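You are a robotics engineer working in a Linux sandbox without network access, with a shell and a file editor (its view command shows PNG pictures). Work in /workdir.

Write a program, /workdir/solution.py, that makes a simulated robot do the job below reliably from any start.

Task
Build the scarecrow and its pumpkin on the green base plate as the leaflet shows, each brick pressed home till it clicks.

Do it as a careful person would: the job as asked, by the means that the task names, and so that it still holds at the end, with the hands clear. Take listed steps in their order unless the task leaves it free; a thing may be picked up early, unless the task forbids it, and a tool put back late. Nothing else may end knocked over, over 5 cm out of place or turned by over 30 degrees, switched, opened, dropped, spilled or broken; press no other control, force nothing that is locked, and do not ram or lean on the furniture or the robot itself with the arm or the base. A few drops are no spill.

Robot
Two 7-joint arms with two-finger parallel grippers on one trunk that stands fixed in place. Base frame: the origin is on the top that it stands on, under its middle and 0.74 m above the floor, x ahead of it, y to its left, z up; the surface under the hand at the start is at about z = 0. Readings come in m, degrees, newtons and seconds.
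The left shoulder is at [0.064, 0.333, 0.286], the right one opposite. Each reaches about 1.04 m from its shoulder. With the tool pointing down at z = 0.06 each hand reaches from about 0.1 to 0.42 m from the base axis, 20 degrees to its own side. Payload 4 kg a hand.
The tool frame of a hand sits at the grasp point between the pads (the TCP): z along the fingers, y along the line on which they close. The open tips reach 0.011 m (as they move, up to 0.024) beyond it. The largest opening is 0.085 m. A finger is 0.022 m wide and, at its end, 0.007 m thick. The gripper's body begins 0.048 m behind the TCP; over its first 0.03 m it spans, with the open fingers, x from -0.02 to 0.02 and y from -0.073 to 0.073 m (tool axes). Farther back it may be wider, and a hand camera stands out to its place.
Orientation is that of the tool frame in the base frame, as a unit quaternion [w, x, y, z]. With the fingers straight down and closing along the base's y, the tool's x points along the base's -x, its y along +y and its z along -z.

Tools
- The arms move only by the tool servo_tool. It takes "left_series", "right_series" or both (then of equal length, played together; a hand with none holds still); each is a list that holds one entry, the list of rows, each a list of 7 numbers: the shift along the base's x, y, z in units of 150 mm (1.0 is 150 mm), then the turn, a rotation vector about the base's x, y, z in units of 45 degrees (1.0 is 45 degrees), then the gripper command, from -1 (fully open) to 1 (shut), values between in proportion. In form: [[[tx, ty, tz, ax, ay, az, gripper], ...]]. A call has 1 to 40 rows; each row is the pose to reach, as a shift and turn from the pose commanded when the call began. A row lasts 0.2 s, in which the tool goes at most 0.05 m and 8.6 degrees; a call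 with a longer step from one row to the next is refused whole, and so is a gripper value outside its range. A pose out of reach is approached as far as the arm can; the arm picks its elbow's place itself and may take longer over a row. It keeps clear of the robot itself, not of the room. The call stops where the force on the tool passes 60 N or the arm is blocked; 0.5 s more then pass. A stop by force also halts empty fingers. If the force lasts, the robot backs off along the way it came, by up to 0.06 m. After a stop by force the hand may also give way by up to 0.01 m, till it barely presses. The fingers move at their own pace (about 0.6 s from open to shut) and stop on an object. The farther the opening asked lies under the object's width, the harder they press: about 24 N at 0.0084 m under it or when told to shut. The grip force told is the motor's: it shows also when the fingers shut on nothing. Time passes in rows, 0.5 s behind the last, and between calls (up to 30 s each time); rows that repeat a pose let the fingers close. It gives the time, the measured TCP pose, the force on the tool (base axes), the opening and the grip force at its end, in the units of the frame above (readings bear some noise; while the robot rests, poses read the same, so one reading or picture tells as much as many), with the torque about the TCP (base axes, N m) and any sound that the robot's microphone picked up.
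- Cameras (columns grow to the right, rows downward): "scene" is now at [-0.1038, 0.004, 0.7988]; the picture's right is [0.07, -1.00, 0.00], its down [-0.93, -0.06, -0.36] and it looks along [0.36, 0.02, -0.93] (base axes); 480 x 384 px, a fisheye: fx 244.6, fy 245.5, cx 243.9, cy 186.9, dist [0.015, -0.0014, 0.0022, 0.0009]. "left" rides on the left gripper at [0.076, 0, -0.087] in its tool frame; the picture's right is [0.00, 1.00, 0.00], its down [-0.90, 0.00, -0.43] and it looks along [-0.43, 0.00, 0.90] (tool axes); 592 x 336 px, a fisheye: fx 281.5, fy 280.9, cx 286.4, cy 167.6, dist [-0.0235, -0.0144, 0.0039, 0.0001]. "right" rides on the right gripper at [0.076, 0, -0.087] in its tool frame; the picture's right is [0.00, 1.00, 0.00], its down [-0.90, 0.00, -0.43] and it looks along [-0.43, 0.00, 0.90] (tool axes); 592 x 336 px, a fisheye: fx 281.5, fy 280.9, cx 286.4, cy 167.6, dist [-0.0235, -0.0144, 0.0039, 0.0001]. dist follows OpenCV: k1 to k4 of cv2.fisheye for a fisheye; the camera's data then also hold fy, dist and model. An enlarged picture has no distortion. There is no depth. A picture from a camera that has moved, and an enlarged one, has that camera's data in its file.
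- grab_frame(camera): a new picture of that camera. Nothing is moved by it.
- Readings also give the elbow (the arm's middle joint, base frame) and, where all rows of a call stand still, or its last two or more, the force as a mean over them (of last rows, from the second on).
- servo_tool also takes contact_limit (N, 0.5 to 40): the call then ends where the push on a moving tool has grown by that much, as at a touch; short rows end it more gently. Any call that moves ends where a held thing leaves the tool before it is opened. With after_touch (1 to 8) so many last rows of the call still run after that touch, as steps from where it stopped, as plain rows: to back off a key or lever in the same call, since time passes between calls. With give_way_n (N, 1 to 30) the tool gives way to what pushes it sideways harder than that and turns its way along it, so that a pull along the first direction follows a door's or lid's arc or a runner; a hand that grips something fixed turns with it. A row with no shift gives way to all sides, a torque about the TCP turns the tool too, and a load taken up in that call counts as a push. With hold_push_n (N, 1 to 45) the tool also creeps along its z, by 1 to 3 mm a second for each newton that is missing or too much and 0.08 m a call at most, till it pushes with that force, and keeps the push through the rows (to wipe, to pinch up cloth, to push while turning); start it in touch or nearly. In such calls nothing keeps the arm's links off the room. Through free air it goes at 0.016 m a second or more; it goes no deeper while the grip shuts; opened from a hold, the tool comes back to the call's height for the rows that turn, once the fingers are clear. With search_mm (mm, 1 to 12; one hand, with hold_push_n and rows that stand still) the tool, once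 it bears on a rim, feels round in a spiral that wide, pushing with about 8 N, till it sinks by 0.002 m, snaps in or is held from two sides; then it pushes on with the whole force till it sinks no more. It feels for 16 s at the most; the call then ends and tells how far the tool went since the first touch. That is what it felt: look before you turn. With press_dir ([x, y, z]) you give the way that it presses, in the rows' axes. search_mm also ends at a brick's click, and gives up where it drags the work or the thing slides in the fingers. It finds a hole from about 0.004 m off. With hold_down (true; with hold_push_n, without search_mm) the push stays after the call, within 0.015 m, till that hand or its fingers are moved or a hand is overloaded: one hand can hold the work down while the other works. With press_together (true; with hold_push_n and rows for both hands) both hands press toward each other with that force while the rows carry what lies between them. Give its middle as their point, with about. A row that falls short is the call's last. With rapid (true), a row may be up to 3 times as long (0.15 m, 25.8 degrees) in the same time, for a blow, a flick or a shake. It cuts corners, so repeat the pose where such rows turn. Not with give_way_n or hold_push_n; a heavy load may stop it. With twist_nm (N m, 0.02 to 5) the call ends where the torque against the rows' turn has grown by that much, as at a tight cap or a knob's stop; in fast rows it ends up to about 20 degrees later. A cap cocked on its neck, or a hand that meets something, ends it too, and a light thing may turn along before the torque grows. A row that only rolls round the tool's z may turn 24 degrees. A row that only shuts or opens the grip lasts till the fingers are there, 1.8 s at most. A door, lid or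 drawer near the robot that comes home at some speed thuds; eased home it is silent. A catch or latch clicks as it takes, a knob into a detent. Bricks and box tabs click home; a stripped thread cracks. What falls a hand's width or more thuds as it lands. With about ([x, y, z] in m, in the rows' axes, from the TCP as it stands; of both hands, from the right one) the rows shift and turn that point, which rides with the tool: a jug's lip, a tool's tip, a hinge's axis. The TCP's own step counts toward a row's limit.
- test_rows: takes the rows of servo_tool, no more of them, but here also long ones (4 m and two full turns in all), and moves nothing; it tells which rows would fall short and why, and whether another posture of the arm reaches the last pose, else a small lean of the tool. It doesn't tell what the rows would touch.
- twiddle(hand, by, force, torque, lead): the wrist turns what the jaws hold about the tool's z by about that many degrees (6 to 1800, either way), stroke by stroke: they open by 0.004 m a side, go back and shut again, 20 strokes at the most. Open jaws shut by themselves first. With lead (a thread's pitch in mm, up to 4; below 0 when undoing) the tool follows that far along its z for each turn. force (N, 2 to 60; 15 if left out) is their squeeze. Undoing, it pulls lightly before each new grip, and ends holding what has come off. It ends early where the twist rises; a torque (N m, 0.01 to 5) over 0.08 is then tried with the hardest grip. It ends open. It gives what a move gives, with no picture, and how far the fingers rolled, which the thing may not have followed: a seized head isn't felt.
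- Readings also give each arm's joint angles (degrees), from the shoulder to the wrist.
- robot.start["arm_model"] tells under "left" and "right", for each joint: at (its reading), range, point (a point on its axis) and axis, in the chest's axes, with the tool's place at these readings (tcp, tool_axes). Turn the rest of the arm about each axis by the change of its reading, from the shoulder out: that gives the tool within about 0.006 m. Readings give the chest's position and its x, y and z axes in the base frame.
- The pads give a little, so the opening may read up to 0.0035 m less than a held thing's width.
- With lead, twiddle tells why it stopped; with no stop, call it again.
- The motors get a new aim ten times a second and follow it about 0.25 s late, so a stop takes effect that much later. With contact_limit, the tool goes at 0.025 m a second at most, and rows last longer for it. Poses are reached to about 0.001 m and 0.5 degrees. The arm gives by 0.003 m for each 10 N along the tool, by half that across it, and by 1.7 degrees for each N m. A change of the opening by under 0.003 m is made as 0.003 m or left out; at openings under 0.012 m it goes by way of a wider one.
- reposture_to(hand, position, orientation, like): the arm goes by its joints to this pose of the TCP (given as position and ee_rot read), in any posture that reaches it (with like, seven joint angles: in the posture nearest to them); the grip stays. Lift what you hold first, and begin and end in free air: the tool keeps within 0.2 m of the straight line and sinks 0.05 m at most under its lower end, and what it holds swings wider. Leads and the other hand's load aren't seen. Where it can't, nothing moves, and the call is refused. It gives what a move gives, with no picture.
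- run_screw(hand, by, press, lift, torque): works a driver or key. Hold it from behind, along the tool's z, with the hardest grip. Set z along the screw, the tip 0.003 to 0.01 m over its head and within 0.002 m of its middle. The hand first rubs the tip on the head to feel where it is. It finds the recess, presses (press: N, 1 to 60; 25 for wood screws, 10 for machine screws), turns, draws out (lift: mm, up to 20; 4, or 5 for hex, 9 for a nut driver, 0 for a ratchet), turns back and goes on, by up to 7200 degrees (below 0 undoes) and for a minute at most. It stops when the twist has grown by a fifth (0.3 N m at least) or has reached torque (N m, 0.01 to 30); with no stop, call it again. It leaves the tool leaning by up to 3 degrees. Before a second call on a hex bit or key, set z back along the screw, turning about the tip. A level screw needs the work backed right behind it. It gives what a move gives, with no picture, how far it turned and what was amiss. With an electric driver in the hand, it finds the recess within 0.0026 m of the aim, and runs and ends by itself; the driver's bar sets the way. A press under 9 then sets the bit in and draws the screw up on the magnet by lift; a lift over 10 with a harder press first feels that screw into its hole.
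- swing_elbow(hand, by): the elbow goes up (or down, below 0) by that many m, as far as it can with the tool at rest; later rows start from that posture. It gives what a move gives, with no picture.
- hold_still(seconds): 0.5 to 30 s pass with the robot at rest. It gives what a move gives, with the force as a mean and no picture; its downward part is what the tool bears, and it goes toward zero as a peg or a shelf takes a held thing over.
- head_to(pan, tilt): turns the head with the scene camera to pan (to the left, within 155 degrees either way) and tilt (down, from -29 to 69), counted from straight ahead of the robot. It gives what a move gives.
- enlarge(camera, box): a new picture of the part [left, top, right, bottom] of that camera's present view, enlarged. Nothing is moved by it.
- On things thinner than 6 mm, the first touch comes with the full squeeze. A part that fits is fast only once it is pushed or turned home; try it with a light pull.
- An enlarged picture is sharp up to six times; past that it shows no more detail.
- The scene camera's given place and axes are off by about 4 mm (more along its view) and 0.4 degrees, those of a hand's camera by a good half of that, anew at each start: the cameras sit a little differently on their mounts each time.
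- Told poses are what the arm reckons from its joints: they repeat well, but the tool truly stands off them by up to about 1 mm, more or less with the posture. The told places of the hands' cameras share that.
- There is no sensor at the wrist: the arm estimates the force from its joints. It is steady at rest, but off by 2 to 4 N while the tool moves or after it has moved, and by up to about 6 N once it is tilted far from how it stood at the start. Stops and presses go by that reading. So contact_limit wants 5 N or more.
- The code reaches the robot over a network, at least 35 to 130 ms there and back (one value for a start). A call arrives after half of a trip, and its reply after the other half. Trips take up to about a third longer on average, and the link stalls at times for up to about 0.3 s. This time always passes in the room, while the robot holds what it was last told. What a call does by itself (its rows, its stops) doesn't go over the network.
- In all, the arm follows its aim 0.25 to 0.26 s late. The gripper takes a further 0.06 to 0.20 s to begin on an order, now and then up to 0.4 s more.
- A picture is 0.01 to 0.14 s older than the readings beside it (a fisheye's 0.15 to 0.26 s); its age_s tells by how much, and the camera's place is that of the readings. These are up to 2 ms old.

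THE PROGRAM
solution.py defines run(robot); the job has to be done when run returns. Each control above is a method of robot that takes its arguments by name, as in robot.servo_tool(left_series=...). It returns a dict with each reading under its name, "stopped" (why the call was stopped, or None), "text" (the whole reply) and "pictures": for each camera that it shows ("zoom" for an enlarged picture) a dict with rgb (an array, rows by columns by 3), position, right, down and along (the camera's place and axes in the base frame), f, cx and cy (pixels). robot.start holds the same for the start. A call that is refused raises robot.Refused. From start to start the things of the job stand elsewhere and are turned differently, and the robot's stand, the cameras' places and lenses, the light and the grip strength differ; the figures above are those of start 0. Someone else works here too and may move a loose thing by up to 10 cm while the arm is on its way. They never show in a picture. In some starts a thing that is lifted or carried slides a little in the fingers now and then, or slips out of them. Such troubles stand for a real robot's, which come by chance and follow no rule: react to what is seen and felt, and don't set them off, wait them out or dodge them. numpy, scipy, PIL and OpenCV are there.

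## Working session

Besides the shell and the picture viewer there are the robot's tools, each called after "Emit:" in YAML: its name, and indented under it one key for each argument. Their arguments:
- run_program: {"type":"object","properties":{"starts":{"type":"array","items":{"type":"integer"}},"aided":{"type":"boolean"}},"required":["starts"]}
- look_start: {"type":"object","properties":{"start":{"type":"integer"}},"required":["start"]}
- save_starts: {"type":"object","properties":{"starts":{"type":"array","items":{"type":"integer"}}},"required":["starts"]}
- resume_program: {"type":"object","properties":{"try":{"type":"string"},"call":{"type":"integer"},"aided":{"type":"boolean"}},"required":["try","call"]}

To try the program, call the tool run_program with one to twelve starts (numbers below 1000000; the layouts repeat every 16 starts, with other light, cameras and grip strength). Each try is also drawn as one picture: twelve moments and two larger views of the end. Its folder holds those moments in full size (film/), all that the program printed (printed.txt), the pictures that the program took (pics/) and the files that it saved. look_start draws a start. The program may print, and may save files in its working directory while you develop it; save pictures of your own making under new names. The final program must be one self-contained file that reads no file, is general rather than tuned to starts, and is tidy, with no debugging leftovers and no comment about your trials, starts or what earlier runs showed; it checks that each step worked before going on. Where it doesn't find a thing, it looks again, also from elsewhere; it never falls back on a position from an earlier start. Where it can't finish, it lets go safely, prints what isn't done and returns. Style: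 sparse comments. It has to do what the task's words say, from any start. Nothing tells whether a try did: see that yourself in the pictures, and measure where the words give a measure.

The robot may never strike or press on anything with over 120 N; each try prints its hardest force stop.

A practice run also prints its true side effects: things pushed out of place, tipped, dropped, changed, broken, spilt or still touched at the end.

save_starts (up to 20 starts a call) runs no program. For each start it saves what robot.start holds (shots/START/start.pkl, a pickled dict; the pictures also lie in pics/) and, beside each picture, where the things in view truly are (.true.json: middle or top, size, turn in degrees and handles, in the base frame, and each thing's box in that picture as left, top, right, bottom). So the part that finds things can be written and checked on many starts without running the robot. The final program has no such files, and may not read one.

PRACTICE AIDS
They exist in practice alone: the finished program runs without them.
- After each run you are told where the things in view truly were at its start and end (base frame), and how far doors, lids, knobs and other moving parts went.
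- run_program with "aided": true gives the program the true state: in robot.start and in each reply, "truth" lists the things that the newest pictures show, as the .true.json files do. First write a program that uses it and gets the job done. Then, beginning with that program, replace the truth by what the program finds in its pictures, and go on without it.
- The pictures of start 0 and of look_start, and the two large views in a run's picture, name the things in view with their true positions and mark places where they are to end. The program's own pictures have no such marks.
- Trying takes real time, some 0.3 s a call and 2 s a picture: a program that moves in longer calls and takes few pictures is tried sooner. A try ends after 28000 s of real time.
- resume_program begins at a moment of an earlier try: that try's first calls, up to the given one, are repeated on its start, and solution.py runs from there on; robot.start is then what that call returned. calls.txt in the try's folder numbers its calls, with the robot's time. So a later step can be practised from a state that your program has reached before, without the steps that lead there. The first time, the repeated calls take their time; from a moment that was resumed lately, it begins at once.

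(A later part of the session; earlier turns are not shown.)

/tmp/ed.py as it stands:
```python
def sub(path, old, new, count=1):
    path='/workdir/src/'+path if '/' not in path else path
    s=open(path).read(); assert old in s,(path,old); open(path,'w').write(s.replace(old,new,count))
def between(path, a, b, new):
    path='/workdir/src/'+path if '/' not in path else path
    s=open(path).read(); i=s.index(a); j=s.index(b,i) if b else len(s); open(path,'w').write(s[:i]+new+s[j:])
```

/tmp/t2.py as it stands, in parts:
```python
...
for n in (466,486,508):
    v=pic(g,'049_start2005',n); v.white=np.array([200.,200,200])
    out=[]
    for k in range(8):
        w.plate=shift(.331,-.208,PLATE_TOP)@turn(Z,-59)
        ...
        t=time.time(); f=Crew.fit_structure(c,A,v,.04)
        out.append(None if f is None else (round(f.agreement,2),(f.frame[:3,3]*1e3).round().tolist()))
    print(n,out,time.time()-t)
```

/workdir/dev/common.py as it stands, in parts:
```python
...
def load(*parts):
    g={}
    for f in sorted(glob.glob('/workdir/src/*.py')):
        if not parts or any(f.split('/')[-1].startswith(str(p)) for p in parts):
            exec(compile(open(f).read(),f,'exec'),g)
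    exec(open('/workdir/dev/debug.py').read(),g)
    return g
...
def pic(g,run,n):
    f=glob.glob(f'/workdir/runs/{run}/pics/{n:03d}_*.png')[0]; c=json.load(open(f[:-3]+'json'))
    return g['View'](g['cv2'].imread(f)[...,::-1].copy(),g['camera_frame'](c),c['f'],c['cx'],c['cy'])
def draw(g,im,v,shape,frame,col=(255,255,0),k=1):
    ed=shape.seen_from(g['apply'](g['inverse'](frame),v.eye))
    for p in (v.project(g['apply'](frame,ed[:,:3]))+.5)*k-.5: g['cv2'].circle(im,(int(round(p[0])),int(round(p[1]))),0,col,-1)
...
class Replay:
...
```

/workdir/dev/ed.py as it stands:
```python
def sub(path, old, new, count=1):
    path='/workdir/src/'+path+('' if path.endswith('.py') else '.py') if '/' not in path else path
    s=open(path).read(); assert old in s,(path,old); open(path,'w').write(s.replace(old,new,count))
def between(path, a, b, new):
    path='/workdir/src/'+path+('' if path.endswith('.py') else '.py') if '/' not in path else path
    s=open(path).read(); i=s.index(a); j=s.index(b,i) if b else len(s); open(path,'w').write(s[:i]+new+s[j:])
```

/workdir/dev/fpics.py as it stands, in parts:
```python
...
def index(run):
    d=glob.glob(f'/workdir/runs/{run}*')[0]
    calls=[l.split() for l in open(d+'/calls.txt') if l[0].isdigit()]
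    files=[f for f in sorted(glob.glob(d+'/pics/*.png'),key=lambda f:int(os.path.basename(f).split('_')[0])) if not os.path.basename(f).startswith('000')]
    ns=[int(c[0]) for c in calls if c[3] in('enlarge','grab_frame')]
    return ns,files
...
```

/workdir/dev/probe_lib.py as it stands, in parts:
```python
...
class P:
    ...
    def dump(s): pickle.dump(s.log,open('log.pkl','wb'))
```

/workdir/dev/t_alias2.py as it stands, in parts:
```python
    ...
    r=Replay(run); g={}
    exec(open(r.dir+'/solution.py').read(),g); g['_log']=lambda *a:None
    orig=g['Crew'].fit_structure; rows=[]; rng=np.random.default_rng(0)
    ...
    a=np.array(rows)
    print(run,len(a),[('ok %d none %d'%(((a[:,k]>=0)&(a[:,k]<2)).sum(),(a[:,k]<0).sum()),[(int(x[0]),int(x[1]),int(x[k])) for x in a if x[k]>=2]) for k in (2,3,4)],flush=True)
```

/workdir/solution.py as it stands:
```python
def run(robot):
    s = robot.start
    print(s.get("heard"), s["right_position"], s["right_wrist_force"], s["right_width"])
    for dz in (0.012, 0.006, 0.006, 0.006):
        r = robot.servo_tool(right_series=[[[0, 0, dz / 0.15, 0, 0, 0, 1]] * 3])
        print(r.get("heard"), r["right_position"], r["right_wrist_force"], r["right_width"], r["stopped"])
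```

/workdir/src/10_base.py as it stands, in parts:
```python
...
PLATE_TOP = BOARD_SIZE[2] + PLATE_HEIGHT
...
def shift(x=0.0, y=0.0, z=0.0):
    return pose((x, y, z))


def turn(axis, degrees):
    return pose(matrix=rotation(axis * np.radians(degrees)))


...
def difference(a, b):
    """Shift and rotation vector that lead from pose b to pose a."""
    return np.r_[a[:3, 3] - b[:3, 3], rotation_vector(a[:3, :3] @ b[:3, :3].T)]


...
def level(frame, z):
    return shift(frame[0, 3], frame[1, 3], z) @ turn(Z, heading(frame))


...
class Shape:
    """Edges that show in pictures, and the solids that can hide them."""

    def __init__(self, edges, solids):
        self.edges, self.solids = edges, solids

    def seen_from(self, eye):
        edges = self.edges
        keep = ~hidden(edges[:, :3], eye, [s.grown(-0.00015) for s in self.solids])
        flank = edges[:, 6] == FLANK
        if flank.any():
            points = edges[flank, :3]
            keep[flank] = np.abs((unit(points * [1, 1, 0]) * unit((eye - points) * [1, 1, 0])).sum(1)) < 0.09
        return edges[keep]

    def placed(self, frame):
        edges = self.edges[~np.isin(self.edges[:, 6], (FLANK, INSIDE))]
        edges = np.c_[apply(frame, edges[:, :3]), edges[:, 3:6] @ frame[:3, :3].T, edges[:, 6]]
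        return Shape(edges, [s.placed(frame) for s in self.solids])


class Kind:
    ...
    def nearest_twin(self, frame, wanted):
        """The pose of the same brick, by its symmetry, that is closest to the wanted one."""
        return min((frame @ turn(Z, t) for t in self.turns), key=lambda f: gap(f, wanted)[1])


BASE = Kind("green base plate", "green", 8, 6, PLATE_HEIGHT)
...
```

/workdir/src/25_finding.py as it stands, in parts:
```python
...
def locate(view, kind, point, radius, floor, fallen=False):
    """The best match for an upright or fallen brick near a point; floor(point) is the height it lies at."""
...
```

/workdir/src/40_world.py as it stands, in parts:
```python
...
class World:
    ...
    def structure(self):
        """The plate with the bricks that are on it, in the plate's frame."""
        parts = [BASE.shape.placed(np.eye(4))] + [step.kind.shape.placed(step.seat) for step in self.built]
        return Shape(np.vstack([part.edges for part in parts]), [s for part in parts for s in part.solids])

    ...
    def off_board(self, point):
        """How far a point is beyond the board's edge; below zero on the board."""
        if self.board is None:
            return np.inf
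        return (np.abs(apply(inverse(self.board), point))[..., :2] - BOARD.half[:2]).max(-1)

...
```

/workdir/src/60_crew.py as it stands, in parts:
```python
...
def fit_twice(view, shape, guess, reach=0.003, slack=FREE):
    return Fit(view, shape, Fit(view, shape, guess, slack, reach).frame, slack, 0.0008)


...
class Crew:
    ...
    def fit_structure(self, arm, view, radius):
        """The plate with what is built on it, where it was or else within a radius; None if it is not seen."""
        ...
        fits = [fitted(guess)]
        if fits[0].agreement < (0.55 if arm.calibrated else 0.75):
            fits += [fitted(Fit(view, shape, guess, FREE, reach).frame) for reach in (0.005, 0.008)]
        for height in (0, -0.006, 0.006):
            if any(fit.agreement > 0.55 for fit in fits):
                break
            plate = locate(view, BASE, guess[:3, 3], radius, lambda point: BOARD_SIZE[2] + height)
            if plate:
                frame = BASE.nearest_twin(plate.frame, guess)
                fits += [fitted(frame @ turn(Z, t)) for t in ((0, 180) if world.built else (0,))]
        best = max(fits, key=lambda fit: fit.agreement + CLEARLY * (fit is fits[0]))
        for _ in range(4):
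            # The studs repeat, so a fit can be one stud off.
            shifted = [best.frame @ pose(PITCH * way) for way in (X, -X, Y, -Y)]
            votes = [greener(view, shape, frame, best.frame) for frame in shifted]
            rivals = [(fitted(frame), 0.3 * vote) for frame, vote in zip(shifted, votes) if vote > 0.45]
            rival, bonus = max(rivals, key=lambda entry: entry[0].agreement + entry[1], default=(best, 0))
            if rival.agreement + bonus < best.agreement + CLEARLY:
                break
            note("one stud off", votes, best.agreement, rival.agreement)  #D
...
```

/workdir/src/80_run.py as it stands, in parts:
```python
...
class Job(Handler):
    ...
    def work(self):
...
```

```bash
cd /workdir; export OMP_NUM_THREADS=1 OPENBLAS_NUM_THREADS=1; cat src/25_finding.py
```

```text
# ---------------------------------------------------------------- finding bricks

# Bounds of log(red / green), log(green / blue) and log(brightness), against the grey of the board.
COLOURS = {
    "green": ((-3.0, -0.9), (0.3, 1.8), (-1.8, 0.3)),
    "brown": ((0.38, 0.8), (0.4, 1.5), (-1.9, -0.5)),
    "blue": ((-2.5, -0.3), (-1.6, -0.5), (-1.6, 0.4)),
    "red": ((1.05, 2.8), (-0.2, 1.1), (-1.3, 0.4)),
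    "yellow": ((0.15, 0.47), (1.4, 3.2), (-0.7, 0.6)),
    "orange": ((0.55, 1.0), (1.15, 2.6), (-0.8, 0.6)),
    "black": ((-0.3, 0.35), (-0.4, 0.7), (-4.0, -1.3)),
}
COLOUR_BLUR = np.array([0.07, 0.18, 0.18])
SEARCH_GRAIN = 0.001
DIRECTIONS = 8


def likeness(rgb, white, colour):
    logs = np.log((rgb + 8) / (white + 8))
    tint = np.stack([logs[..., 0] - logs[..., 1], logs[..., 1] - logs[..., 2],
                     np.log((rgb.max(-1) + 8) / (white.mean() + 8))], -1)
    low, high = np.array(COLOURS[colour]).T
    return np.exp(-0.5 * (((tint - np.clip(tint, low, high)) / COLOUR_BLUR) ** 2).sum(-1)).astype(np.float32)


def ring(pixels, outward, count=28):
    """Points spread along the outline of some pixels, moved outward."""
    hull = cv2.convexHull(pixels.astype(np.float32))[:, 0]
    sides = np.roll(hull, -1, 0) - hull
    ends = np.cumsum(np.linalg.norm(sides, axis=1))
    along = (np.arange(count) + 0.5) / count * ends[-1]
    k = np.searchsorted(ends, along)
    way = unit(sides[k])
    return hull[k] + sides[k] - way * (ends[k] - along)[:, None] + outward * np.c_[way[:, 1], -way[:, 0]]


class Matcher:
    """Scores the poses of one kind of brick in a picture, at all shifts within a radius."""

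    def __init__(self, view, kind, centre, radius):
        self.kind, self.reach = kind, int(radius / SEARCH_GRAIN)
        self.view = view.patch(centre, SEARCH_GRAIN, self.reach + int(1.25 * kind.radius / SEARCH_GRAIN) + 24)
        rgb = self.view.smooth
        bright = np.linalg.norm(rgb, axis=2)
        down, right = np.gradient(rgb, axis=(0, 1))
        maps = []
        for angle in np.arange(DIRECTIONS) * np.pi / DIRECTIONS:
            c, s = np.cos(angle), np.sin(angle)
            excess = np.linalg.norm(c * down - s * right, axis=2) - 1.2 * np.linalg.norm(c * right + s * down, axis=2)
            excess = np.maximum(excess, 0) / (bright + 25)
            maps.append(cv2.GaussianBlur(excess / (excess + 0.05), (0, 0), 0.8))
        wide = cv2.GaussianBlur(bright, (0, 0), 3.5)
        maps.append(np.clip(4 * (wide - cv2.GaussianBlur(bright, (0, 0), 1.0)) / (wide + 25), -0.5, 1))
        maps.append(likeness(rgb, view.white, kind.colour))
        maps = np.array(maps, np.float32)
        covered = cv2.dilate(self.view.covered().astype(np.uint8), None) > 0
        maps[:, covered] = np.r_[[0.15] * DIRECTIONS, 0, 0.4][:, None]
        self.windows = sliding_window_view(maps, (2 * self.reach + 1,) * 2, axis=(1, 2))

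    def match(self, frame):
        """The best score of an attitude, and its pose at that shift."""
        view, kind = self.view, self.kind
        eye = apply(inverse(frame), view.eye)
        edges = kind.sketch.seen_from(eye)
        pixels = view.project(apply(frame, edges[:, :3]))
        along = view.project(apply(frame, edges[:, :3] + 0.001 * edges[:, 3:6])) - pixels
        direction = np.round(np.arctan2(along[:, 1], along[:, 0]) / np.pi * DIRECTIONS) % DIRECTIONS
        parts = [(pixels, direction, 1.0),
                 (ring(view.project(apply(frame, kind.body.corners())), -2.5), DIRECTIONS + 1, 0.5),
                 (ring(view.project(apply(frame, kind.hull.corners())), 2.5), DIRECTIONS + 1, -0.5)]
        if eye[2] > 0.3 * np.linalg.norm(eye):
            parts.append((view.project(apply(frame, kind.studs)), DIRECTIONS, 0.25))
        score = 0
        for pixels, channel, weight in parts:
            column, row = np.clip(np.round(pixels - self.reach), 0, self.windows.shape[1] - 1).astype(int).T
            score = score + weight * self.windows[np.asarray(channel, int), row, column].mean(0)
        row, column = np.unravel_index(score.argmax(), score.shape)
        pixel = view.project(frame[:3, 3]) + [column - self.reach, row - self.reach]
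        return score[row, column], pose(view.on_plane(pixel, frame[2, 3]), frame[:3, :3])


def runs_on(kind, fit):
    """Whether the studs go on beyond a side of a fitted brick, as they do on a part of a longer one."""
    view = fit.view
    for way in (X, -X, Y, -Y)[:len(kind.turns)]:
        studs = kind.studs[kind.studs @ way > kind.a - PITCH] + PITCH * way
        holes = np.vstack([circle(stud, HOLE_RADIUS, 14, HOLE) for stud in studs])
        face = apply(fit.frame, studs - STUD_HEIGHT * Z - 0.006 * way)
        if view.shows(apply(fit.frame, holes[:, :3])).all() and fit.hits(holes).mean() > max(0.3, 0.6 * fit.detail) \
                and likeness(view.colours(face), view.white, kind.colour).mean() > 0.5:
            return True
    return False


def merit_of(kind, fit):
    """From 0 to 1: how well the edges, the studs and the colour of a fitted brick bear it out."""
    view, grain = fit.view, fit.view.grain(fit.frame[:3, 3])
    hues = []
    for solid, outward in ((kind.body, -0.0025), (kind.hull, 0.003)):
        pixels = ring(view.project(apply(fit.frame, solid.corners())), outward / grain, 48)
        points = view.eye + view.rays(pixels) * grain * view.f
        points = points[view.shows(points)]
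        hues.append(likeness(view.colours(points), view.white, kind.colour).mean() if len(points) > 4 else 0.3)
    merit = 0.45 * fit.outline + 0.2 * fit.detail + 0.35 * (hues[0] - hues[1])
    if grain < 0.0007 and abs(unit(view.eye - fit.frame[:3, 3]) @ fit.frame[:3, 2]) > 0.55:
        merit *= min(1.0, 0.5 + 1.5 * fit.detail)
    return merit * min(1.0, 0.5 + 0.6 * fit.shown) * (0.5 if runs_on(kind, fit) else 1)


class Brick:
    """A loose brick, and how sure the sight of it was."""

    def __init__(self, kind, frame, merit=1.0):
        self.kind, self.frame, self.merit = kind, frame, merit

    @property
    def middle(self):
        return apply(self.frame, self.kind.body.frame[:3, 3])

    @property
    def solid(self):
        return self.kind.hull.placed(self.frame)


def resting(kind, attitude, point, floor):
    """The pose of a brick with its middle over a point and its lowest corner at the floor's height."""
    frame = pose(point, attitude[:3, :3]) @ inverse(kind.body.frame)
    return shift(z=floor - apply(frame, kind.hull.corners())[:, 2].min()) @ frame


def best_turns(matcher, attitude, period, point, floor):
    """The two best turns about the vertical of a brick in some attitude: score, yaw and pose."""
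    kind = matcher.kind
    yaws = np.arange(0, period, yaw_step(kind))
    first = [matcher.match(resting(kind, turn(Z, yaw) @ attitude, point, floor(point))) for yaw in yaws]
    scores = np.array([score for score, _ in first])
    peaks = np.flatnonzero((scores >= np.roll(scores, 1)) & (scores >= np.roll(scores, -1)) & (scores > 0.25))
    for k in peaks[np.argsort(-scores[peaks])][:2]:
        middle = apply(first[k][1], kind.body.frame[:3, 3])
        score, frame = matcher.match(resting(kind, turn(Z, yaws[k]) @ attitude, middle, floor(middle)))
        yield score, yaws[k], frame


def yaw_step(kind):
    return np.clip(np.degrees(0.002 / kind.radius), 3, 8)


def locate(view, kind, point, radius, floor, fallen=False):
    """The best match for an upright or fallen brick near a point; floor(point) is the height it lies at."""
    matcher = Matcher(view, kind, point, radius)
    steepest = min(30.0, np.degrees(0.6 * BOARD_SIZE[2] / kind.b))
    guesses = []
    for score, yaw, frame in best_turns(matcher, np.eye(4), kind.turns[1], point, floor):
        middle = apply(frame, kind.body.frame[:3, 3])
        lowest = min(map(floor, disc(middle, kind.radius)))
        guesses += [] if fallen else [(score, frame)]
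        for way, slope, more in itertools.product(range(0, 360, 45), (1.7, 2.3) if fallen else (0.5, 1.1), (-1, 0, 1)):
            attitude = turn(turn(Z, yaw + way)[:3, 0], slope * steepest) @ turn(Z, yaw + more * yaw_step(kind))
            score, frame = matcher.match(resting(kind, attitude, middle, lowest))
            guesses.append((score - 0.01, frame))
    guesses = sorted(guesses, key=lambda guess: -guess[0])[:3]
    for attitude, period in kind.fallen if fallen else ():
        guesses += [(score, frame) for score, _, frame in best_turns(matcher, attitude, period, point, floor)]
    found = [refine(view, kind, frame) for score, frame in guesses if score > 0.25]
    return max(found, key=lambda brick: brick.merit, default=None)


def refine(view, kind, frame, reach=0.002):
    fit = Fit(view, kind.shape, frame, (0.005, 0.005, 0.005, 8, 8, 8), reach)
    fit = Fit(view, kind.shape, fit.frame, (0.004, 0.004, 0.003, 5, 5, 5), 0.001)
    return Brick(kind, fit.frame, merit_of(kind, fit))


def coloured_spots(view, colour):
    """Points on the table that stand out from their surroundings in a colour."""
    middle = view.on_plane(np.array(view.rgb.shape[1::-1]) / 2, 0.015)
    scale = min(1.0, view.grain(middle) / 0.002)
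    small = cv2.resize(view.smooth, None, fx=scale, fy=scale, interpolation=cv2.INTER_AREA)
    free = cv2.resize((~view.covered()).astype(np.float32), small.shape[1::-1], interpolation=cv2.INTER_AREA)
    like = likeness(small, view.white, colour) * free
    size = 0.001 * scale / view.grain(middle)
    inner = cv2.GaussianBlur(like, (0, 0), 7 * size)
    strength = inner - (0 if colour == "green" else cv2.GaussianBlur(like, (0, 0), 40 * size))
    peaks = (strength > 0.3) & (strength == cv2.dilate(strength, np.ones((int(24 * size) | 1,) * 2)))
    pixels = np.argwhere(peaks)[np.argsort(-strength[peaks]), ::-1]
    return view.on_plane((pixels + 0.5) / scale - 0.5, 0.018)


def bricks_in(view, floor, wanted, beyond_doubt):
    """All bricks that a picture shows, at the points for which wanted(point) holds."""
    found = []
    for colour in dict.fromkeys(kind.colour for kind in KINDS[1:]):
        kinds = [kind for kind in KINDS if kind.colour == colour]
        for point in coloured_spots(view, colour):
            if not wanted(point) or any(b.kind.colour == colour and b.solid.distance(point) < 0.008 for b in found):
                continue
            seen = []
            for fallen in (False, True):
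                if all(brick.merit < beyond_doubt for brick in seen):
                    for brick in filter(None, [locate(view, k, point, k.radius, floor, fallen) for k in kinds]):
                        brick.merit -= 0.05 * fallen
                        if brick.merit > 0.4 and brick.solid.distance(point) < 0.01:
                            seen.append(brick)
            if seen:
                found.append(max(seen, key=lambda brick: brick.merit))
    return found
```

```bash
cd /workdir; export OMP_NUM_THREADS=1 OPENBLAS_NUM_THREADS=1; cat > /tmp/t3.py <<'EOF'
import sys; sys.path.insert(0,'/workdir/dev')
from common import *
g=load(); globals().update(g); g['_log']=lambda *a:print(*a)
w=World([]); w.built=STEPS[:-1]; w.plate=shift(.331,-.208,PLATE_TOP)@turn(Z,-59)
v=pic(g,'049_start2005',466); sh=w.structure()
px=v.rgb.reshape(-1,3).astype(float); v.white=np.median(px[px.sum(1)>np.percentile(px.sum(1),70)],0); print(v.white)
good=fit_twice(v,sh,Fit(v,sh,w.plate,FREE,.008).frame)
ims=[]
for h in (0,-.006,.006):
    p=locate(v,BASE,w.plate[:3,3],.04,lambda point:BOARD_SIZE[2]+h)
    print(h,None if p is None else (p.merit,difference(BASE.nearest_twin(p.frame,good.frame),good.frame)*[1e3,1e3,1e3,57,57,57]))
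    im=v.rgb[...,::-1].copy()
    if p: draw(g,im,v,BASE.shape,p.frame,(0,255,255))
    ims.append(im)
cv2.imwrite('/tmp/m.png',np.hstack(ims))
EOF
python3 /tmp/t3.py
```

```text
[172. 159. 132.]
0 (np.float64(0.37005417721804057), array([ 2.19719685e-03, -5.05673722e-02,  4.48484769e+00, -4.68894027e+00,
        6.55116936e+00,  5.66639834e-02]))
-0.006 (np.float64(0.3731740298974156), array([-0.0861481 , -0.12458143,  3.88124683, -4.65639307,  6.04309829,
        0.08117546]))
0.006 (np.float64(0.3455788576100443), array([ 0.39160903,  0.54635673,  8.07894966, -4.14310064,  8.5493655 ,
       -0.04809978]))
```

View /tmp/m.png

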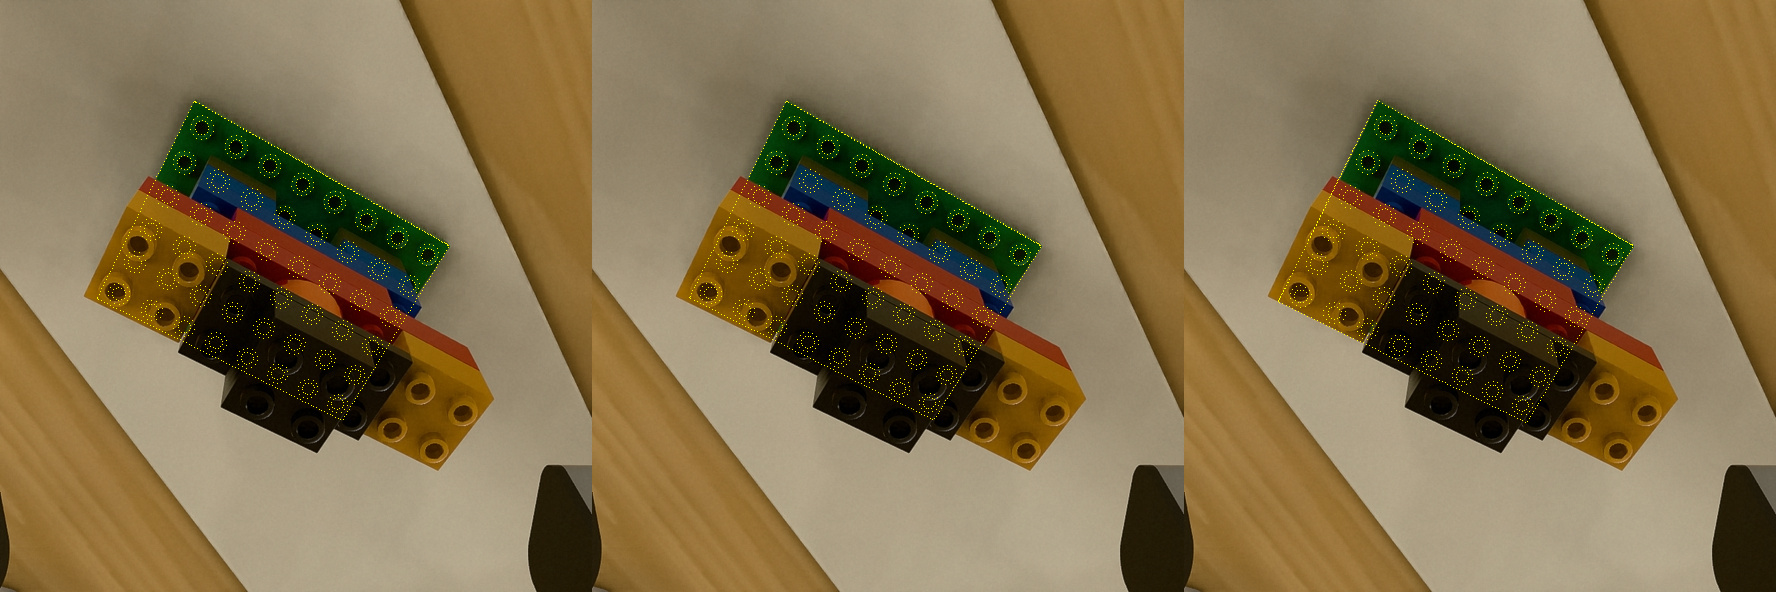

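```bash
cd /workdir; export OMP_NUM_THREADS=1 OPENBLAS_NUM_THREADS=1; grep -n "def level\b" -A6 src/10_base.py; grep -n "def plate_is_level" -A5 src/40_world.py; python3 - <<'EOF'
import sys; sys.path.insert(0,'dev')
from ed import *
sub('60_crew','''                frame = BASE.nearest_twin(plate.frame, guess)
                fits +=''','''                frame = BASE.nearest_twin(plate.frame, guess)
                if world.off_board(frame[:3, 3]) < -0.02:
                    frame = level(frame, PLATE_TOP + height)
                fits +=''')
EOF
sed -i 's/v.white=np.array(\[200.,200,200\])/v.white=np.array([172.,159,132])/; s/range(8)/range(16)/; s/round(f.agreement,2)/float(round(f.agreement,2))/; s/,(f.frame\[:3,3\]\*1e3).round().tolist())/,int(round(f.frame[1,3]*1e3)))/' /tmp/t2.py; python3 /tmp/t2.py 2>&1 | grep -v 'structure' | cut -c1-600
```

```text
115:def level(frame, z):
116-    return shift(frame[0, 3], frame[1, 3], z) @ turn(Z, heading(frame))
117-
118-
119-def wrap(degrees):
120-    return (degrees + 180) % 360 - 180
121-
108:    def plate_is_level(self):
109-        return self.off_board(apply(self.plate, BASE.body.corners())).max() < 0.03
110-
111-    def floor(self, point):
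112-        """The height at which a loose brick lies at a point."""
113-        if self.off_plate(point) < 0:
466 [(0.79, -205), (0.79, -205), None, None, None, None, (0.79, -205), (0.79, -205), (0.79, -205), (0.79, -205), None, None, None, None, (0.79, -205), (0.79, -205)] 0.2624995708465576
486 [(0.79, -205), None, None, None, None, (0.79, -205), None, None, (0.79, -205), None, (0.79, -205), (0.79, -205), None, None, (0.79, -205), (0.79, -205)] 1.0177924633026123
508 [(0.78, -205), (0.79, -205), (0.79, -205), None, (0.79, -205), None, (0.79, -205), (0.79, -205), (0.79, -205), None, (0.79, -205), (0.79, -205), None, None, (0.79, -205), (0.79, -205)] 1.0686166286468506
```

```bash
cd /workdir; export OMP_NUM_THREADS=1 OPENBLAS_NUM_THREADS=1; cat src/40_world.py | sed -n 45,152p; sed -i 's/^rng=np/w.board=shift(.325,-.23)@turn(Z,-90)\nrng=np/' /tmp/t2.py; python3 /tmp/t2.py 2>&1 | grep -v 'structure' | cut -c1-600
```

```text
        self.built, self.loose = [], []
        self.trunk = list(MAST)
        for shoulder in shoulders:
            self.trunk += [rod(shoulder * [1, 1, 0], shoulder, 0.05),
                           rod(shoulder - 0.06 * Z, shoulder + 0.05 * Z, 0.072)]

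    @contextlib.contextmanager
    def supposing(self, plate, built, loose):
        real = self.plate, self.built, self.loose
        self.plate, self.built, self.loose = plate, built, loose
        try:
            yield
        finally:
            self.plate, self.built, self.loose = real

    def structure(self):
        """The plate with the bricks that are on it, in the plate's frame."""
        parts = [BASE.shape.placed(np.eye(4))] + [step.kind.shape.placed(step.seat) for step in self.built]
        return Shape(np.vstack([part.edges for part in parts]), [s for part in parts for s in part.solids])

    def tower(self):
        return [step.kind.hull.placed(self.plate @ step.seat) for step in self.built]

    def stack(self):
        return [] if self.plate is None else [BASE.hull.placed(self.plate)] + self.tower()

    def next_step(self):
        return next((step for step in STEPS if step not in self.built), None)

    def uncovered(self):
        """The built steps with nothing on them, the latest first."""
        hulls = [step.kind.hull.placed(step.seat) for step in self.built]
        return [step for step in reversed(self.built)
                if clearance(apply(step.seat, step.kind.studs + 0.001 * Z), hulls) > 0]

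    def top(self):
        return self.plate[2, 3] + STUD_HEIGHT + max([0] + [step.seat[2, 3] for step in self.built])

    def furniture(self):
        solids = [] if self.leaflet is None else [s.placed(self.leaflet) for s in LEAFLET]
        return solids + ([] if self.bin is None else [s.placed(self.bin) for s in BIN])

    def ground(self):
        return [TABLE] + ([] if self.board is None else [BOARD.grown([0.003, 0.003, 0]).placed(self.board)])

    def things(self, but=None):
        solids = self.trunk + [s.grown(0.004) for s in self.furniture()] + self.stack()
        return solids + [brick.solid for brick in self.loose if brick is not but]

    def solids(self, but=None):
        return self.ground() + self.things(but)

    def off_board(self, point):
        """How far a point is beyond the board's edge; below zero on the board."""
        if self.board is None:
            return np.inf
        return (np.abs(apply(inverse(self.board), point))[..., :2] - BOARD.half[:2]).max(-1)

    def off_plate(self, point):
        if self.plate is None:
            return np.inf
        return (np.abs(apply(inverse(self.plate), point))[..., :2] - BASE.body.half[:2]).max(-1)

    def plate_is_level(self):
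        return self.off_board(apply(self.plate, BASE.body.corners())).max() < 0.03

    def floor(self, point):
        """The height at which a loose brick lies at a point."""
        if self.off_plate(point) < 0:
            return self.plate[2, 3] + STUD_HEIGHT
        return BOARD_SIZE[2] if self.off_board(point) < 0 else 0.0

    def grounded(self, brick, eye):
        """A brick that seems sunk in the table or the board is nearer to the camera than it seems."""
        points = apply(brick.frame, brick.kind.skin)
        sunk = max(0, (np.where(self.off_board(points) < -0.008, BOARD_SIZE[2], 0) - points[:, 2]).max())
        ray = eye - brick.middle
        return Brick(brick.kind, pose(sunk * ray / ray[2]) @ brick.frame, brick.merit)

    def of_kind(self, kind):
        return [brick for brick in self.loose if brick.kind is kind]

    def surely_has(self, kind):
        return any(brick.merit > 0.55 for brick in self.of_kind(kind))

    def strays(self):
        """The loose bricks that lie on the plate or on what is built."""
        return [brick for brick in self.loose if self.off_plate(apply(brick.frame, brick.kind.skin)).min() < -0.004]

    def forget(self, brick):
        self.loose = [other for other in self.loose if other is not brick]

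    def free_spots(self, kind):
        """Places on the board or close beside it, each with the room round it."""
        points = apply(self.board, np.mgrid[-0.42:0.43:0.035, -0.21:0.22:0.03, 0:1].reshape(3, -1).T)
        edge = self.off_board(points)
        points[:, 2] = np.where(edge < 0, BOARD_SIZE[2], 0)
        room = np.min([solid.distance(points + 0.01 * Z) for solid in self.things()], 0)
        room = np.minimum(room, np.abs(edge) + np.where(edge < 0, 0.012, -0.005)) - kind.radius
        return [(point, min(space, 0.05)) for point, space in zip(points, room) if space > 0.02]

    def nudge(self, offset):
        """Shifts all that the head camera placed."""
        for name in ("board", "leaflet", "bin"):
            if getattr(self, name) is not None:
                setattr(self, name, pose(offset) @ getattr(self, name))
        for brick in self.loose:
            brick.frame = pose(offset) @ brick.frame
466 [(0.79, -205), (0.79, -205), (0.79, -205), (0.79, -205), (0.79, -205), (0.79, -205), (0.79, -205), (0.79, -205), (0.79, -205), (0.79, -205), (0.79, -205), (0.79, -205), (0.79, -205), (0.79, -205), (0.79, -205), (0.79, -205)] 0.29816651344299316
486 [(0.79, -205), (0.79, -205), (0.79, -205), (0.79, -205), (0.79, -205), (0.79, -205), (0.79, -205), (0.79, -205), (0.79, -205), (0.79, -205), (0.79, -205), (0.79, -205), (0.79, -205), (0.79, -205), (0.79, -205), (0.79, -205)] 1.0354633331298828
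508 [(0.78, -205), (0.79, -205), (0.79, -205), (0.79, -205), (0.79, -205), (0.79, -205), (0.79, -205), (0.79, -205), (0.79, -205), (0.79, -205), (0.79, -205), (0.79, -205), (0.79, -205), (0.79, -205), (0.79, -205), (0.79, -205)] 0.9337925910949707
```

```bash
cd /workdir; export OMP_NUM_THREADS=1 OPENBLAS_NUM_THREADS=1; ls -d runs/048* ; cat > dev/t_uncal.py <<'EOF'
"fit_structure as an uncalibrated arm with a wrong guess, on the views of recorded runs"
import sys; sys.path.insert(0,'/workdir/dev')
from common import *
import numpy as np, io, contextlib
new=load(); new['_log']=lambda *a:None
class A: calibrated=False
for run in sys.argv[1:]:
    r=Replay(run); g={}
    exec(open(r.dir+'/solution.py').read(),g); g['_log']=lambda *a:None
    orig=g['Crew'].fit_structure; rows=[]; rng=np.random.default_rng(0)
    def fs(self,arm,view,radius):
        before=self.world.plate
        f=orig(self,arm,view,radius)
        if f:
            out=[]
            for a,s in ((arm,0),(arm,.006),(A,.003)):
                self.world.plate=before if not s else g['shift'](*rng.normal(0,s,2),rng.normal(0,.002)*(a is A))@f.frame@g['turn'](g['Z'],rng.normal(0,s*400))
                q=new['Crew'].fit_structure(self,a,view,radius)
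                out.append(-1 if q is None else g['gap'](q.frame,f.frame)[0]*1e3)
            rows.append((r.n,len(self.world.built),*out))
        self.world.plate=before
        return f
    g['Crew'].fit_structure=fs
    J=g['Job'](r)
    try:
        with contextlib.redirect_stdout(io.StringIO()): J.work()
    except Exception as e: print('ended',repr(e)[:80])
    a=np.array(rows)
    print(run,len(a),[('ok %d none %d'%(((a[:,k]>=0)&(a[:,k]<t)).sum(),(a[:,k]<0).sum()),[(int(x[0]),int(x[1]),round(float(x[k]),1)) for x in a if x[k]>=t]) for k,t in ((2,.3),(3,2),(4,3))],flush=True)
EOF
(python3 dev/t_uncal.py 048_start157 048_start158 048_start159 > /tmp/u1.txt 2>&1 &) ; timeout 570 python3 dev/t_uncal.py 048_start160 048_start165 048_start172; cat /tmp/u1.txt
```

```text
runs/048_start157
runs/048_start158
runs/048_start159
runs/048_start160
runs/048_start165
runs/048_start167
runs/048_start171
runs/048_start172
048_start160 45 [('ok 45 none 0', []), ('ok 43 none 2', []), ('ok 44 none 1', [])]
048_start165 44 [('ok 44 none 0', []), ('ok 42 none 0', [(314, 8, 47.9), (463, 12, 32.4)]), ('ok 42 none 2', [])]
048_start157 45 [('ok 45 none 0', []), ('ok 40 none 4', [(497, 12, 16.0)]), ('ok 44 none 1', [])]
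048_start158 45 [('ok 45 none 0', []), ('ok 42 none 3', []), ('ok 44 none 1', [])]
048_start159 45 [('ok 45 none 0', []), ('ok 43 none 1', [(438, 12, 15.9)]), ('ok 43 none 2', [])]
```

```bash
cd /workdir; export OMP_NUM_THREADS=1 OPENBLAS_NUM_THREADS=1; sed "s/q=new\['Crew'\].fit_structure(/q=orig(/" dev/t_uncal.py > /tmp/t_old.py
(python3 /tmp/t_old.py 048_start157 048_start158 048_start159 > /tmp/u1.txt 2>&1 &) ; timeout 570 python3 /tmp/t_old.py 048_start160 048_start165; sleep 60; cat /tmp/u1.txt
```

```text
048_start160 45 [('ok 45 none 0', []), ('ok 43 none 2', []), ('ok 44 none 1', [])]
048_start165 44 [('ok 44 none 0', []), ('ok 39 none 3', [(314, 8, 47.9), (463, 12, 32.4)]), ('ok 38 none 3', [(312, 8, 32.0), (314, 8, 48.0), (463, 12, 33.6)])]
048_start157 45 [('ok 45 none 0', []), ('ok 40 none 4', [(497, 12, 16.0)]), ('ok 42 none 3', [])]
048_start158 45 [('ok 45 none 0', []), ('ok 42 none 3', []), ('ok 42 none 2', [(418, 10, 3.2)])]
```

```bash
cd /workdir; export OMP_NUM_THREADS=1 OPENBLAS_NUM_THREADS=1; cat > dev/collect_views.py <<'EOF'
"pickles (view, world state, arm.calibrated, result) of every structure fit of recorded runs -> /tmp/views/"
import sys; sys.path.insert(0,'/workdir/dev')
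from common import *
import numpy as np, io, contextlib
os.makedirs('/tmp/views',exist_ok=True)
for run in sys.argv[1:]:
    r=Replay(run); g={}
    exec(open(r.dir+'/solution.py').read(),g); g['_log']=lambda *a:None
    orig=g['Crew'].fit_structure; rows=[]
    def fs(self,arm,view,radius):
        before=self.world.plate
        f=orig(self,arm,view,radius)
        if f:
            rows.append(dict(run=run,n=r.n,file=r.log[r.n][2]['pictures']['zoom']['file'],frame=view.frame,f=view.f,centre=view.centre,white=view.white,
              screens=[dict(s.__dict__) for s in view.screens],built=[g['STEPS'].index(s) for s in self.world.built],board=self.world.board,
              guess=before,result=f.frame,agreement=f.agreement,calibrated=arm.calibrated,radius=radius))
        return f
    g['Crew'].fit_structure=fs
    J=g['Job'](r)
    try:
        with contextlib.redirect_stdout(io.StringIO()): J.work()
    except Exception as e: print('ended',repr(e)[:80])
    pickle.dump(rows,open(f'/tmp/views/{run}.pkl','wb')); print(run,len(rows),flush=True)
EOF
(python3 dev/collect_views.py 048_start157 048_start158 048_start159 048_start167 > /tmp/u1.txt 2>&1 &) ; timeout 570 python3 dev/collect_views.py 048_start160 048_start165 048_start171 048_start172; sleep 20; cat /tmp/u1.txt; sed -n '/^class Solid/,/^def hidden/p' src/10_base.py; sed -n '/^class Shape/,/^class Kind/p' src/10_base.py
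```

```text
048_start160 45
048_start165 44
048_start171 46
048_start172 45
048_start157 45
048_start158 45
048_start159 45
048_start167 44
048_start159 45 [('ok 45 none 0', []), ('ok 42 none 2', [(438, 12, 15.9)]), ('ok 40 none 4', [(402, 11, 16.0)])]
class Solid:
    """A box, or a cylinder along its z, about the origin of a frame."""

    def __init__(self, frame, half, cylinder=False):
        self.frame, self.half, self.cylinder = frame, np.asarray(half, float), cylinder

    def placed(self, frame):
        return Solid(frame @ self.frame, self.half, self.cylinder)

    def grown(self, by):
        return Solid(self.frame, self.half + by, self.cylinder)

    def local(self, points):
        return (points - self.frame[:3, 3]) @ self.frame[:3, :3]

    def distance(self, points):
        p = np.abs(self.local(points))
        if self.cylinder:
            d = np.stack([np.hypot(p[..., 0], p[..., 1]) - self.half[0], p[..., 2] - self.half[2]], -1)
        else:
            d = p - self.half
        return np.linalg.norm(np.maximum(d, 0), axis=-1) + np.minimum(d.max(-1), 0)

    def hides(self, points, eye):
        p = self.local(points)
        ray = self.local(eye) - p
        ray[np.abs(ray) < 1e-9] = 1e-9
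        a, b = (-self.half - p) / ray, (self.half - p) / ray
        enter, leave = np.minimum(a, b).max(1), np.maximum(a, b).min(1)
        if self.cylinder:
            square = (ray[:, :2] ** 2).sum(1)
            nearest = -(p[:, :2] * ray[:, :2]).sum(1) / square
            spread = nearest ** 2 - ((p[:, :2] ** 2).sum(1) - self.half[0] ** 2) / square
            spread = np.sqrt(np.maximum(spread, 0))
            enter, leave = np.maximum(enter, nearest - spread), np.minimum(leave, nearest + spread)
        return (enter < leave) & (leave > 0) & (enter < 1)

    def corners(self):
        if self.cylinder:
            angles = np.radians(np.arange(0, 360, 30))
            signs = [(np.cos(a), np.sin(a), z) for a in angles for z in (-1, 1)]
        else:
            signs = list(itertools.product((-1, 1), repeat=3))
        return apply(self.frame, np.array(signs) * self.half)

    def surface(self, step):
        grids = [np.linspace(-1, 1, int(np.ceil(2 * h / step)) + 1) for h in self.half]
        p = np.stack(np.meshgrid(*grids), -1).reshape(-1, 3)
        p = p[np.abs(p).max(1) > 0.999]
        if self.cylinder:
            p[:, :2] = unit(p[:, :2]) * np.abs(p[:, :2]).max(1, keepdims=True)
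        return apply(self.frame, p * self.half)


def block(xs, ys, zs, cylinder=False):
    spans = np.array([xs, ys, zs], float)
    return Solid(pose(spans.mean(1)), np.abs(spans[:, 1] - spans[:, 0]) / 2, cylinder)


def rod(a, b, radius):
    a, b = np.array(a, float), np.array(b, float)
    along = unit(b - a)
    side = unit(np.cross(along, np.eye(3)[np.abs(along).argmin()]))
    frame = pose((a + b) / 2, np.c_[side, np.cross(along, side), along])
    return Solid(frame, (radius, radius, np.linalg.norm(b - a) / 2), cylinder=True)


def disc(point, radius):
    """Points round a point on the table."""
    return circle(np.array(point, float), radius, 12, EDGE)[:, :3]


def hidden(points, eye, solids):
class Shape:
    """Edges that show in pictures, and the solids that can hide them."""

    def __init__(self, edges, solids):
        self.edges, self.solids = edges, solids

    def seen_from(self, eye):
        edges = self.edges
        keep = ~hidden(edges[:, :3], eye, [s.grown(-0.00015) for s in self.solids])
        flank = edges[:, 6] == FLANK
        if flank.any():
            points = edges[flank, :3]
            keep[flank] = np.abs((unit(points * [1, 1, 0]) * unit((eye - points) * [1, 1, 0])).sum(1)) < 0.09
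        return edges[keep]

    def placed(self, frame):
        edges = self.edges[~np.isin(self.edges[:, 6], (FLANK, INSIDE))]
        edges = np.c_[apply(frame, edges[:, :3]), edges[:, 3:6] @ frame[:3, :3].T, edges[:, 6]]
        return Shape(edges, [s.placed(frame) for s in self.solids])


class Kind:
```

```bash
cd /workdir; grep -h '!!' runs/0[3-5]*/log.txt | sed 's/^#[0-9]* [0-9]*s //' | sed 's/[0-9.]\+/N/g' | sort | uniq -c | sort -rn | head -30; ls -d runs/0[3-5]*/log.txt | wc -l; grep -l 'plate is not where' runs/0[3-5]*/log.txt
```

```text
     20 !! no way for the right arm
      6 !! the right arm stopped: stopped in row N (right hand): the force on the tool passed its limit at N N (the readings are from after the stop); the commanded pose is now the measured one
      5 !! the plate is not where it was
      3 !! the right arm stopped: stopped in row N (right hand): the held thing left the tool; the commanded pose is now the measured one
      3 !! the red NxN brick is too far from its seat
      3 !! the fingers missed the brown NxN brick
      3 !! the fingers missed the blue NxN brick
      2 !! the yellow NxN brick is too far from its seat
      2 !! the red NxN brick is not where it was
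      2 !! the fingers missed the red NxN brick
      2 !! the brown NxN brick is too far from its seat
      2 !! the black NxN brick is not where it was
      1 !! the left arm stopped: stopped in row N (left hand): the held thing left the tool; the commanded pose is now the measured one
      1 !! the hat does not go down
      1 !! the fingers met something at the red NxN brick
      1 !! the black NxN plate cannot be taken
      1 !! the black NxN brick lies too deep between the fingers
      1 !! the arms has come off
45
runs/036_start111/log.txt
runs/038_start111/log.txt
runs/046_start140/log.txt
```

```bash
cd /workdir; export OMP_NUM_THREADS=1 OPENBLAS_NUM_THREADS=1; sed -n '/^class Kind/,$p' src/10_base.py; cat src/27_things.py | head -5; sed -n 1,44p src/40_world.py; grep -h -B3 -A6 'plate is not where' runs/046_start140/log.txt | cut -c1-200
```

```text
class Kind:
    """A sort of brick. Its frame lies in the middle of its top face, x along its length."""

    def __init__(self, name, colour, length, width=2, height=BRICK_HEIGHT, cylinder=False):
        self.name, self.colour, self.height, self.cylinder = name, colour, height, cylinder
        self.a, self.b = length * PITCH / 2 - PLAY, width * PITCH / 2 - PLAY
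        self.turns = (0, 90, 180, 270) if length == width else (0, 180)
        self.body = block((-self.a, self.a), (-self.b, self.b), (-height, 0), cylinder)
        self.hull = block((-self.a, self.a), (-self.b, self.b), (-height, STUD_HEIGHT), cylinder)
        self.studs = np.array([((i - (length - 1) / 2) * PITCH, (j - (width - 1) / 2) * PITCH, STUD_HEIGHT)
                               for i in range(length) for j in range(width)])
        self.radius = np.hypot(self.a, self.b)
        self.skin = self.hull.surface(0.008)
        rims = [circle(s, HOLE_RADIUS, 14, HOLE) for s in self.studs]
        rims += [circle(s, STUD_RADIUS, 14, STUD) for s in self.studs]
        self.shape = Shape(np.vstack([self.outline(0.0015)] + rims + self.underside()), [self.body])
        rolls = range(0, self.turns[1], 18 if cylinder else 90)
        self.fallen = [(turn(X, 180), self.turns[1])] + [(turn(X, 90) @ turn(Z, roll), 360) for roll in rolls]
        self.sketch = Shape(self.outline(0.003 + self.a / 25), [self.body])

    def outline(self, step):
        a, b, h = self.a, self.b, self.height
        if self.cylinder:
            count = int(2 * np.pi * a / step)
            parts = [circle(Z * z, a, count, EDGE) for z in (0, -h)]
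            parts += [line(p, p - Z * h, step, FLANK) for p in circle(Z * 0, a, 36, EDGE)[:, :3]]
        else:
            parts = [polygon(rectangle(a, b, z), step) for z in (0, -h)]
            parts += [line(p, p - Z * h, step) for p in rectangle(a, b, 0)]
        return np.vstack(parts)

    def underside(self):
        if self.cylinder:
            return [circle(-self.height * Z, self.a - WALL, 48, INSIDE)]
        inner = self.studs[(self.studs > self.studs[0])[:, :2].all(1)]
        tubes = inner - [PITCH / 2, PITCH / 2, STUD_HEIGHT + self.height]
        rim = polygon(rectangle(self.a - WALL, self.b - WALL, -self.height), 0.002, INSIDE)
        return [rim] + [circle(tube, radius, 14, INSIDE) for tube in tubes for radius in TUBE_RADII]

    def nearest_twin(self, frame, wanted):
        """The pose of the same brick, by its symmetry, that is closest to the wanted one."""
        return min((frame @ turn(Z, t) for t in self.turns), key=lambda f: gap(f, wanted)[1])


BASE = Kind("green base plate", "green", 8, 6, PLATE_HEIGHT)
FOOT = Kind("brown 2x3 brick", "brown", 3)
LEG = Kind("blue 2x2 brick", "blue", 2)
HIPS = Kind("blue 2x6 brick", "blue", 6)
CHEST = Kind("red 2x4 brick", "red", 4)
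ARMS = Kind("red 2x8 brick", "red", 8)
HAND = Kind("yellow 2x2 brick", "yellow", 2)
ROUND = Kind("orange round brick", "orange", 2, cylinder=True)
BRIM = Kind("black 2x4 plate", "black", 4, height=PLATE_HEIGHT)
HAT = Kind("black 2x2 brick", "black", 2)
KINDS = (BASE, FOOT, LEG, HIPS, CHEST, ARMS, HAND, ROUND, BRIM, HAT)


# ---------------------------------------------------------------- finding the board, the leaflet and the bin

def border(length, width, grow, z=0.0):


# ---------------------------------------------------------------- the table and what is on it

class Step:
    """A brick of the leaflet: its middle in studs from the plate's middle, and the height it stands at.

    Its spots are where it is pressed: the middle, and then over each end of what bears it.
    """

    def __init__(self, name, kind, across, back, height, angle=0, studs=4, ends=0.0):
        self.name, self.kind, self.studs = name, kind, studs
        self.seat = shift(across * PITCH, back * PITCH, height + kind.height) @ turn(Z, angle)
        self.spots = [shift(x * PITCH) for x in dict.fromkeys((0, ends, -ends))]


STEPS = [
    Step("left boot", FOOT, -2, 0.5, 0, 90, studs=6, ends=0.5),
    Step("right boot", FOOT, 2, 0.5, 0, 90, studs=6, ends=0.5),
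    Step("left leg", LEG, -2, 1, BRICK_HEIGHT),
    Step("right leg", LEG, 2, 1, BRICK_HEIGHT),
    Step("hips", HIPS, 0, 1, 2 * BRICK_HEIGHT, studs=8, ends=2),
    Step("chest", CHEST, 0, 1, 3 * BRICK_HEIGHT, studs=8, ends=1),
    Step("arms", ARMS, 0, 1, 4 * BRICK_HEIGHT, studs=8, ends=1),
    Step("left hand", HAND, -3, 1, 5 * BRICK_HEIGHT),
    Step("right hand", HAND, 3, 1, 5 * BRICK_HEIGHT),
    Step("head", ROUND, 0, 1, 5 * BRICK_HEIGHT),
    Step("brim", BRIM, 0, 1, 6 * BRICK_HEIGHT),
    Step("hat", HAT, 0, 1, 6 * BRICK_HEIGHT + PLATE_HEIGHT),
    Step("pumpkin", ROUND, 0, -2, 0),
]

TABLE = block((-2, 2), (-2, 2), (-1, 0))
BOARD, TUB = (Solid(shift(z=size[2] / 2), np.array(size) / 2) for size in (BOARD_SIZE, BIN_SIZE))
BIN = [TUB.grown([0.006, 0.006, 0]), TUB.grown([-0.03, -0.03, 0.025])]
LEAFLET = [Solid(SHEET @ shift(z=-0.03), (LEAFLET_WIDTH / 2, SHEET_LENGTH / 2, 0.03)),
           block((-LEAFLET_WIDTH / 2, LEAFLET_WIDTH / 2), (0.03, 0.12), (0, LEAFLET_HEIGHT / 2))]
MAST = [rod((0, 0, 0), (0, 0, 0.06), 0.052), block((-0.12, 0.072), (-0.027, 0.027), (0.055, 0.115)),
        rod((0, 0, 0.1), (-0.125, 0, 0.66), 0.022)]


class World:
    def __init__(self, shoulders):
        self.plate = self.board = self.leaflet = self.bin = None
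#202 325s   seen [0.31 0.27 0.95] z 8.97 lean 0.26 merit 1.84
#202 325s plan right red 2x4 brick [309 -15 19] -> chest cost 0.04 tilt 0.26 w 47
#210 334s structure 7 0.23 0.51 0.55
#210 334s !! the plate is not where it was
#214 339s green [326 -211 12] 0.57
#217 342s structure 7 0.25 0.52 0.54
#217 342s !! the plate is not where it was
#221 347s green [326 -210 13] 0.57
#224 351s structure 7 0.21 0.51 0.55
#224 351s !! the plate is not where it was
#228 356s green [327 -211 10] 0.58
#231 361s   held slid [0.40 0.20] n1 sup [0.49 0.81]
#240 383s board [326 -226] [324 -229] 89.40 0.69 461.50
#241 383s leaflet [602 -231] [594 -232] -88.60 0.79 561.60
#242 383s bin [309 -728] [312 -735] 0.30 0.93 751.00
#250 383s green [327 -211 10] 0.56
```

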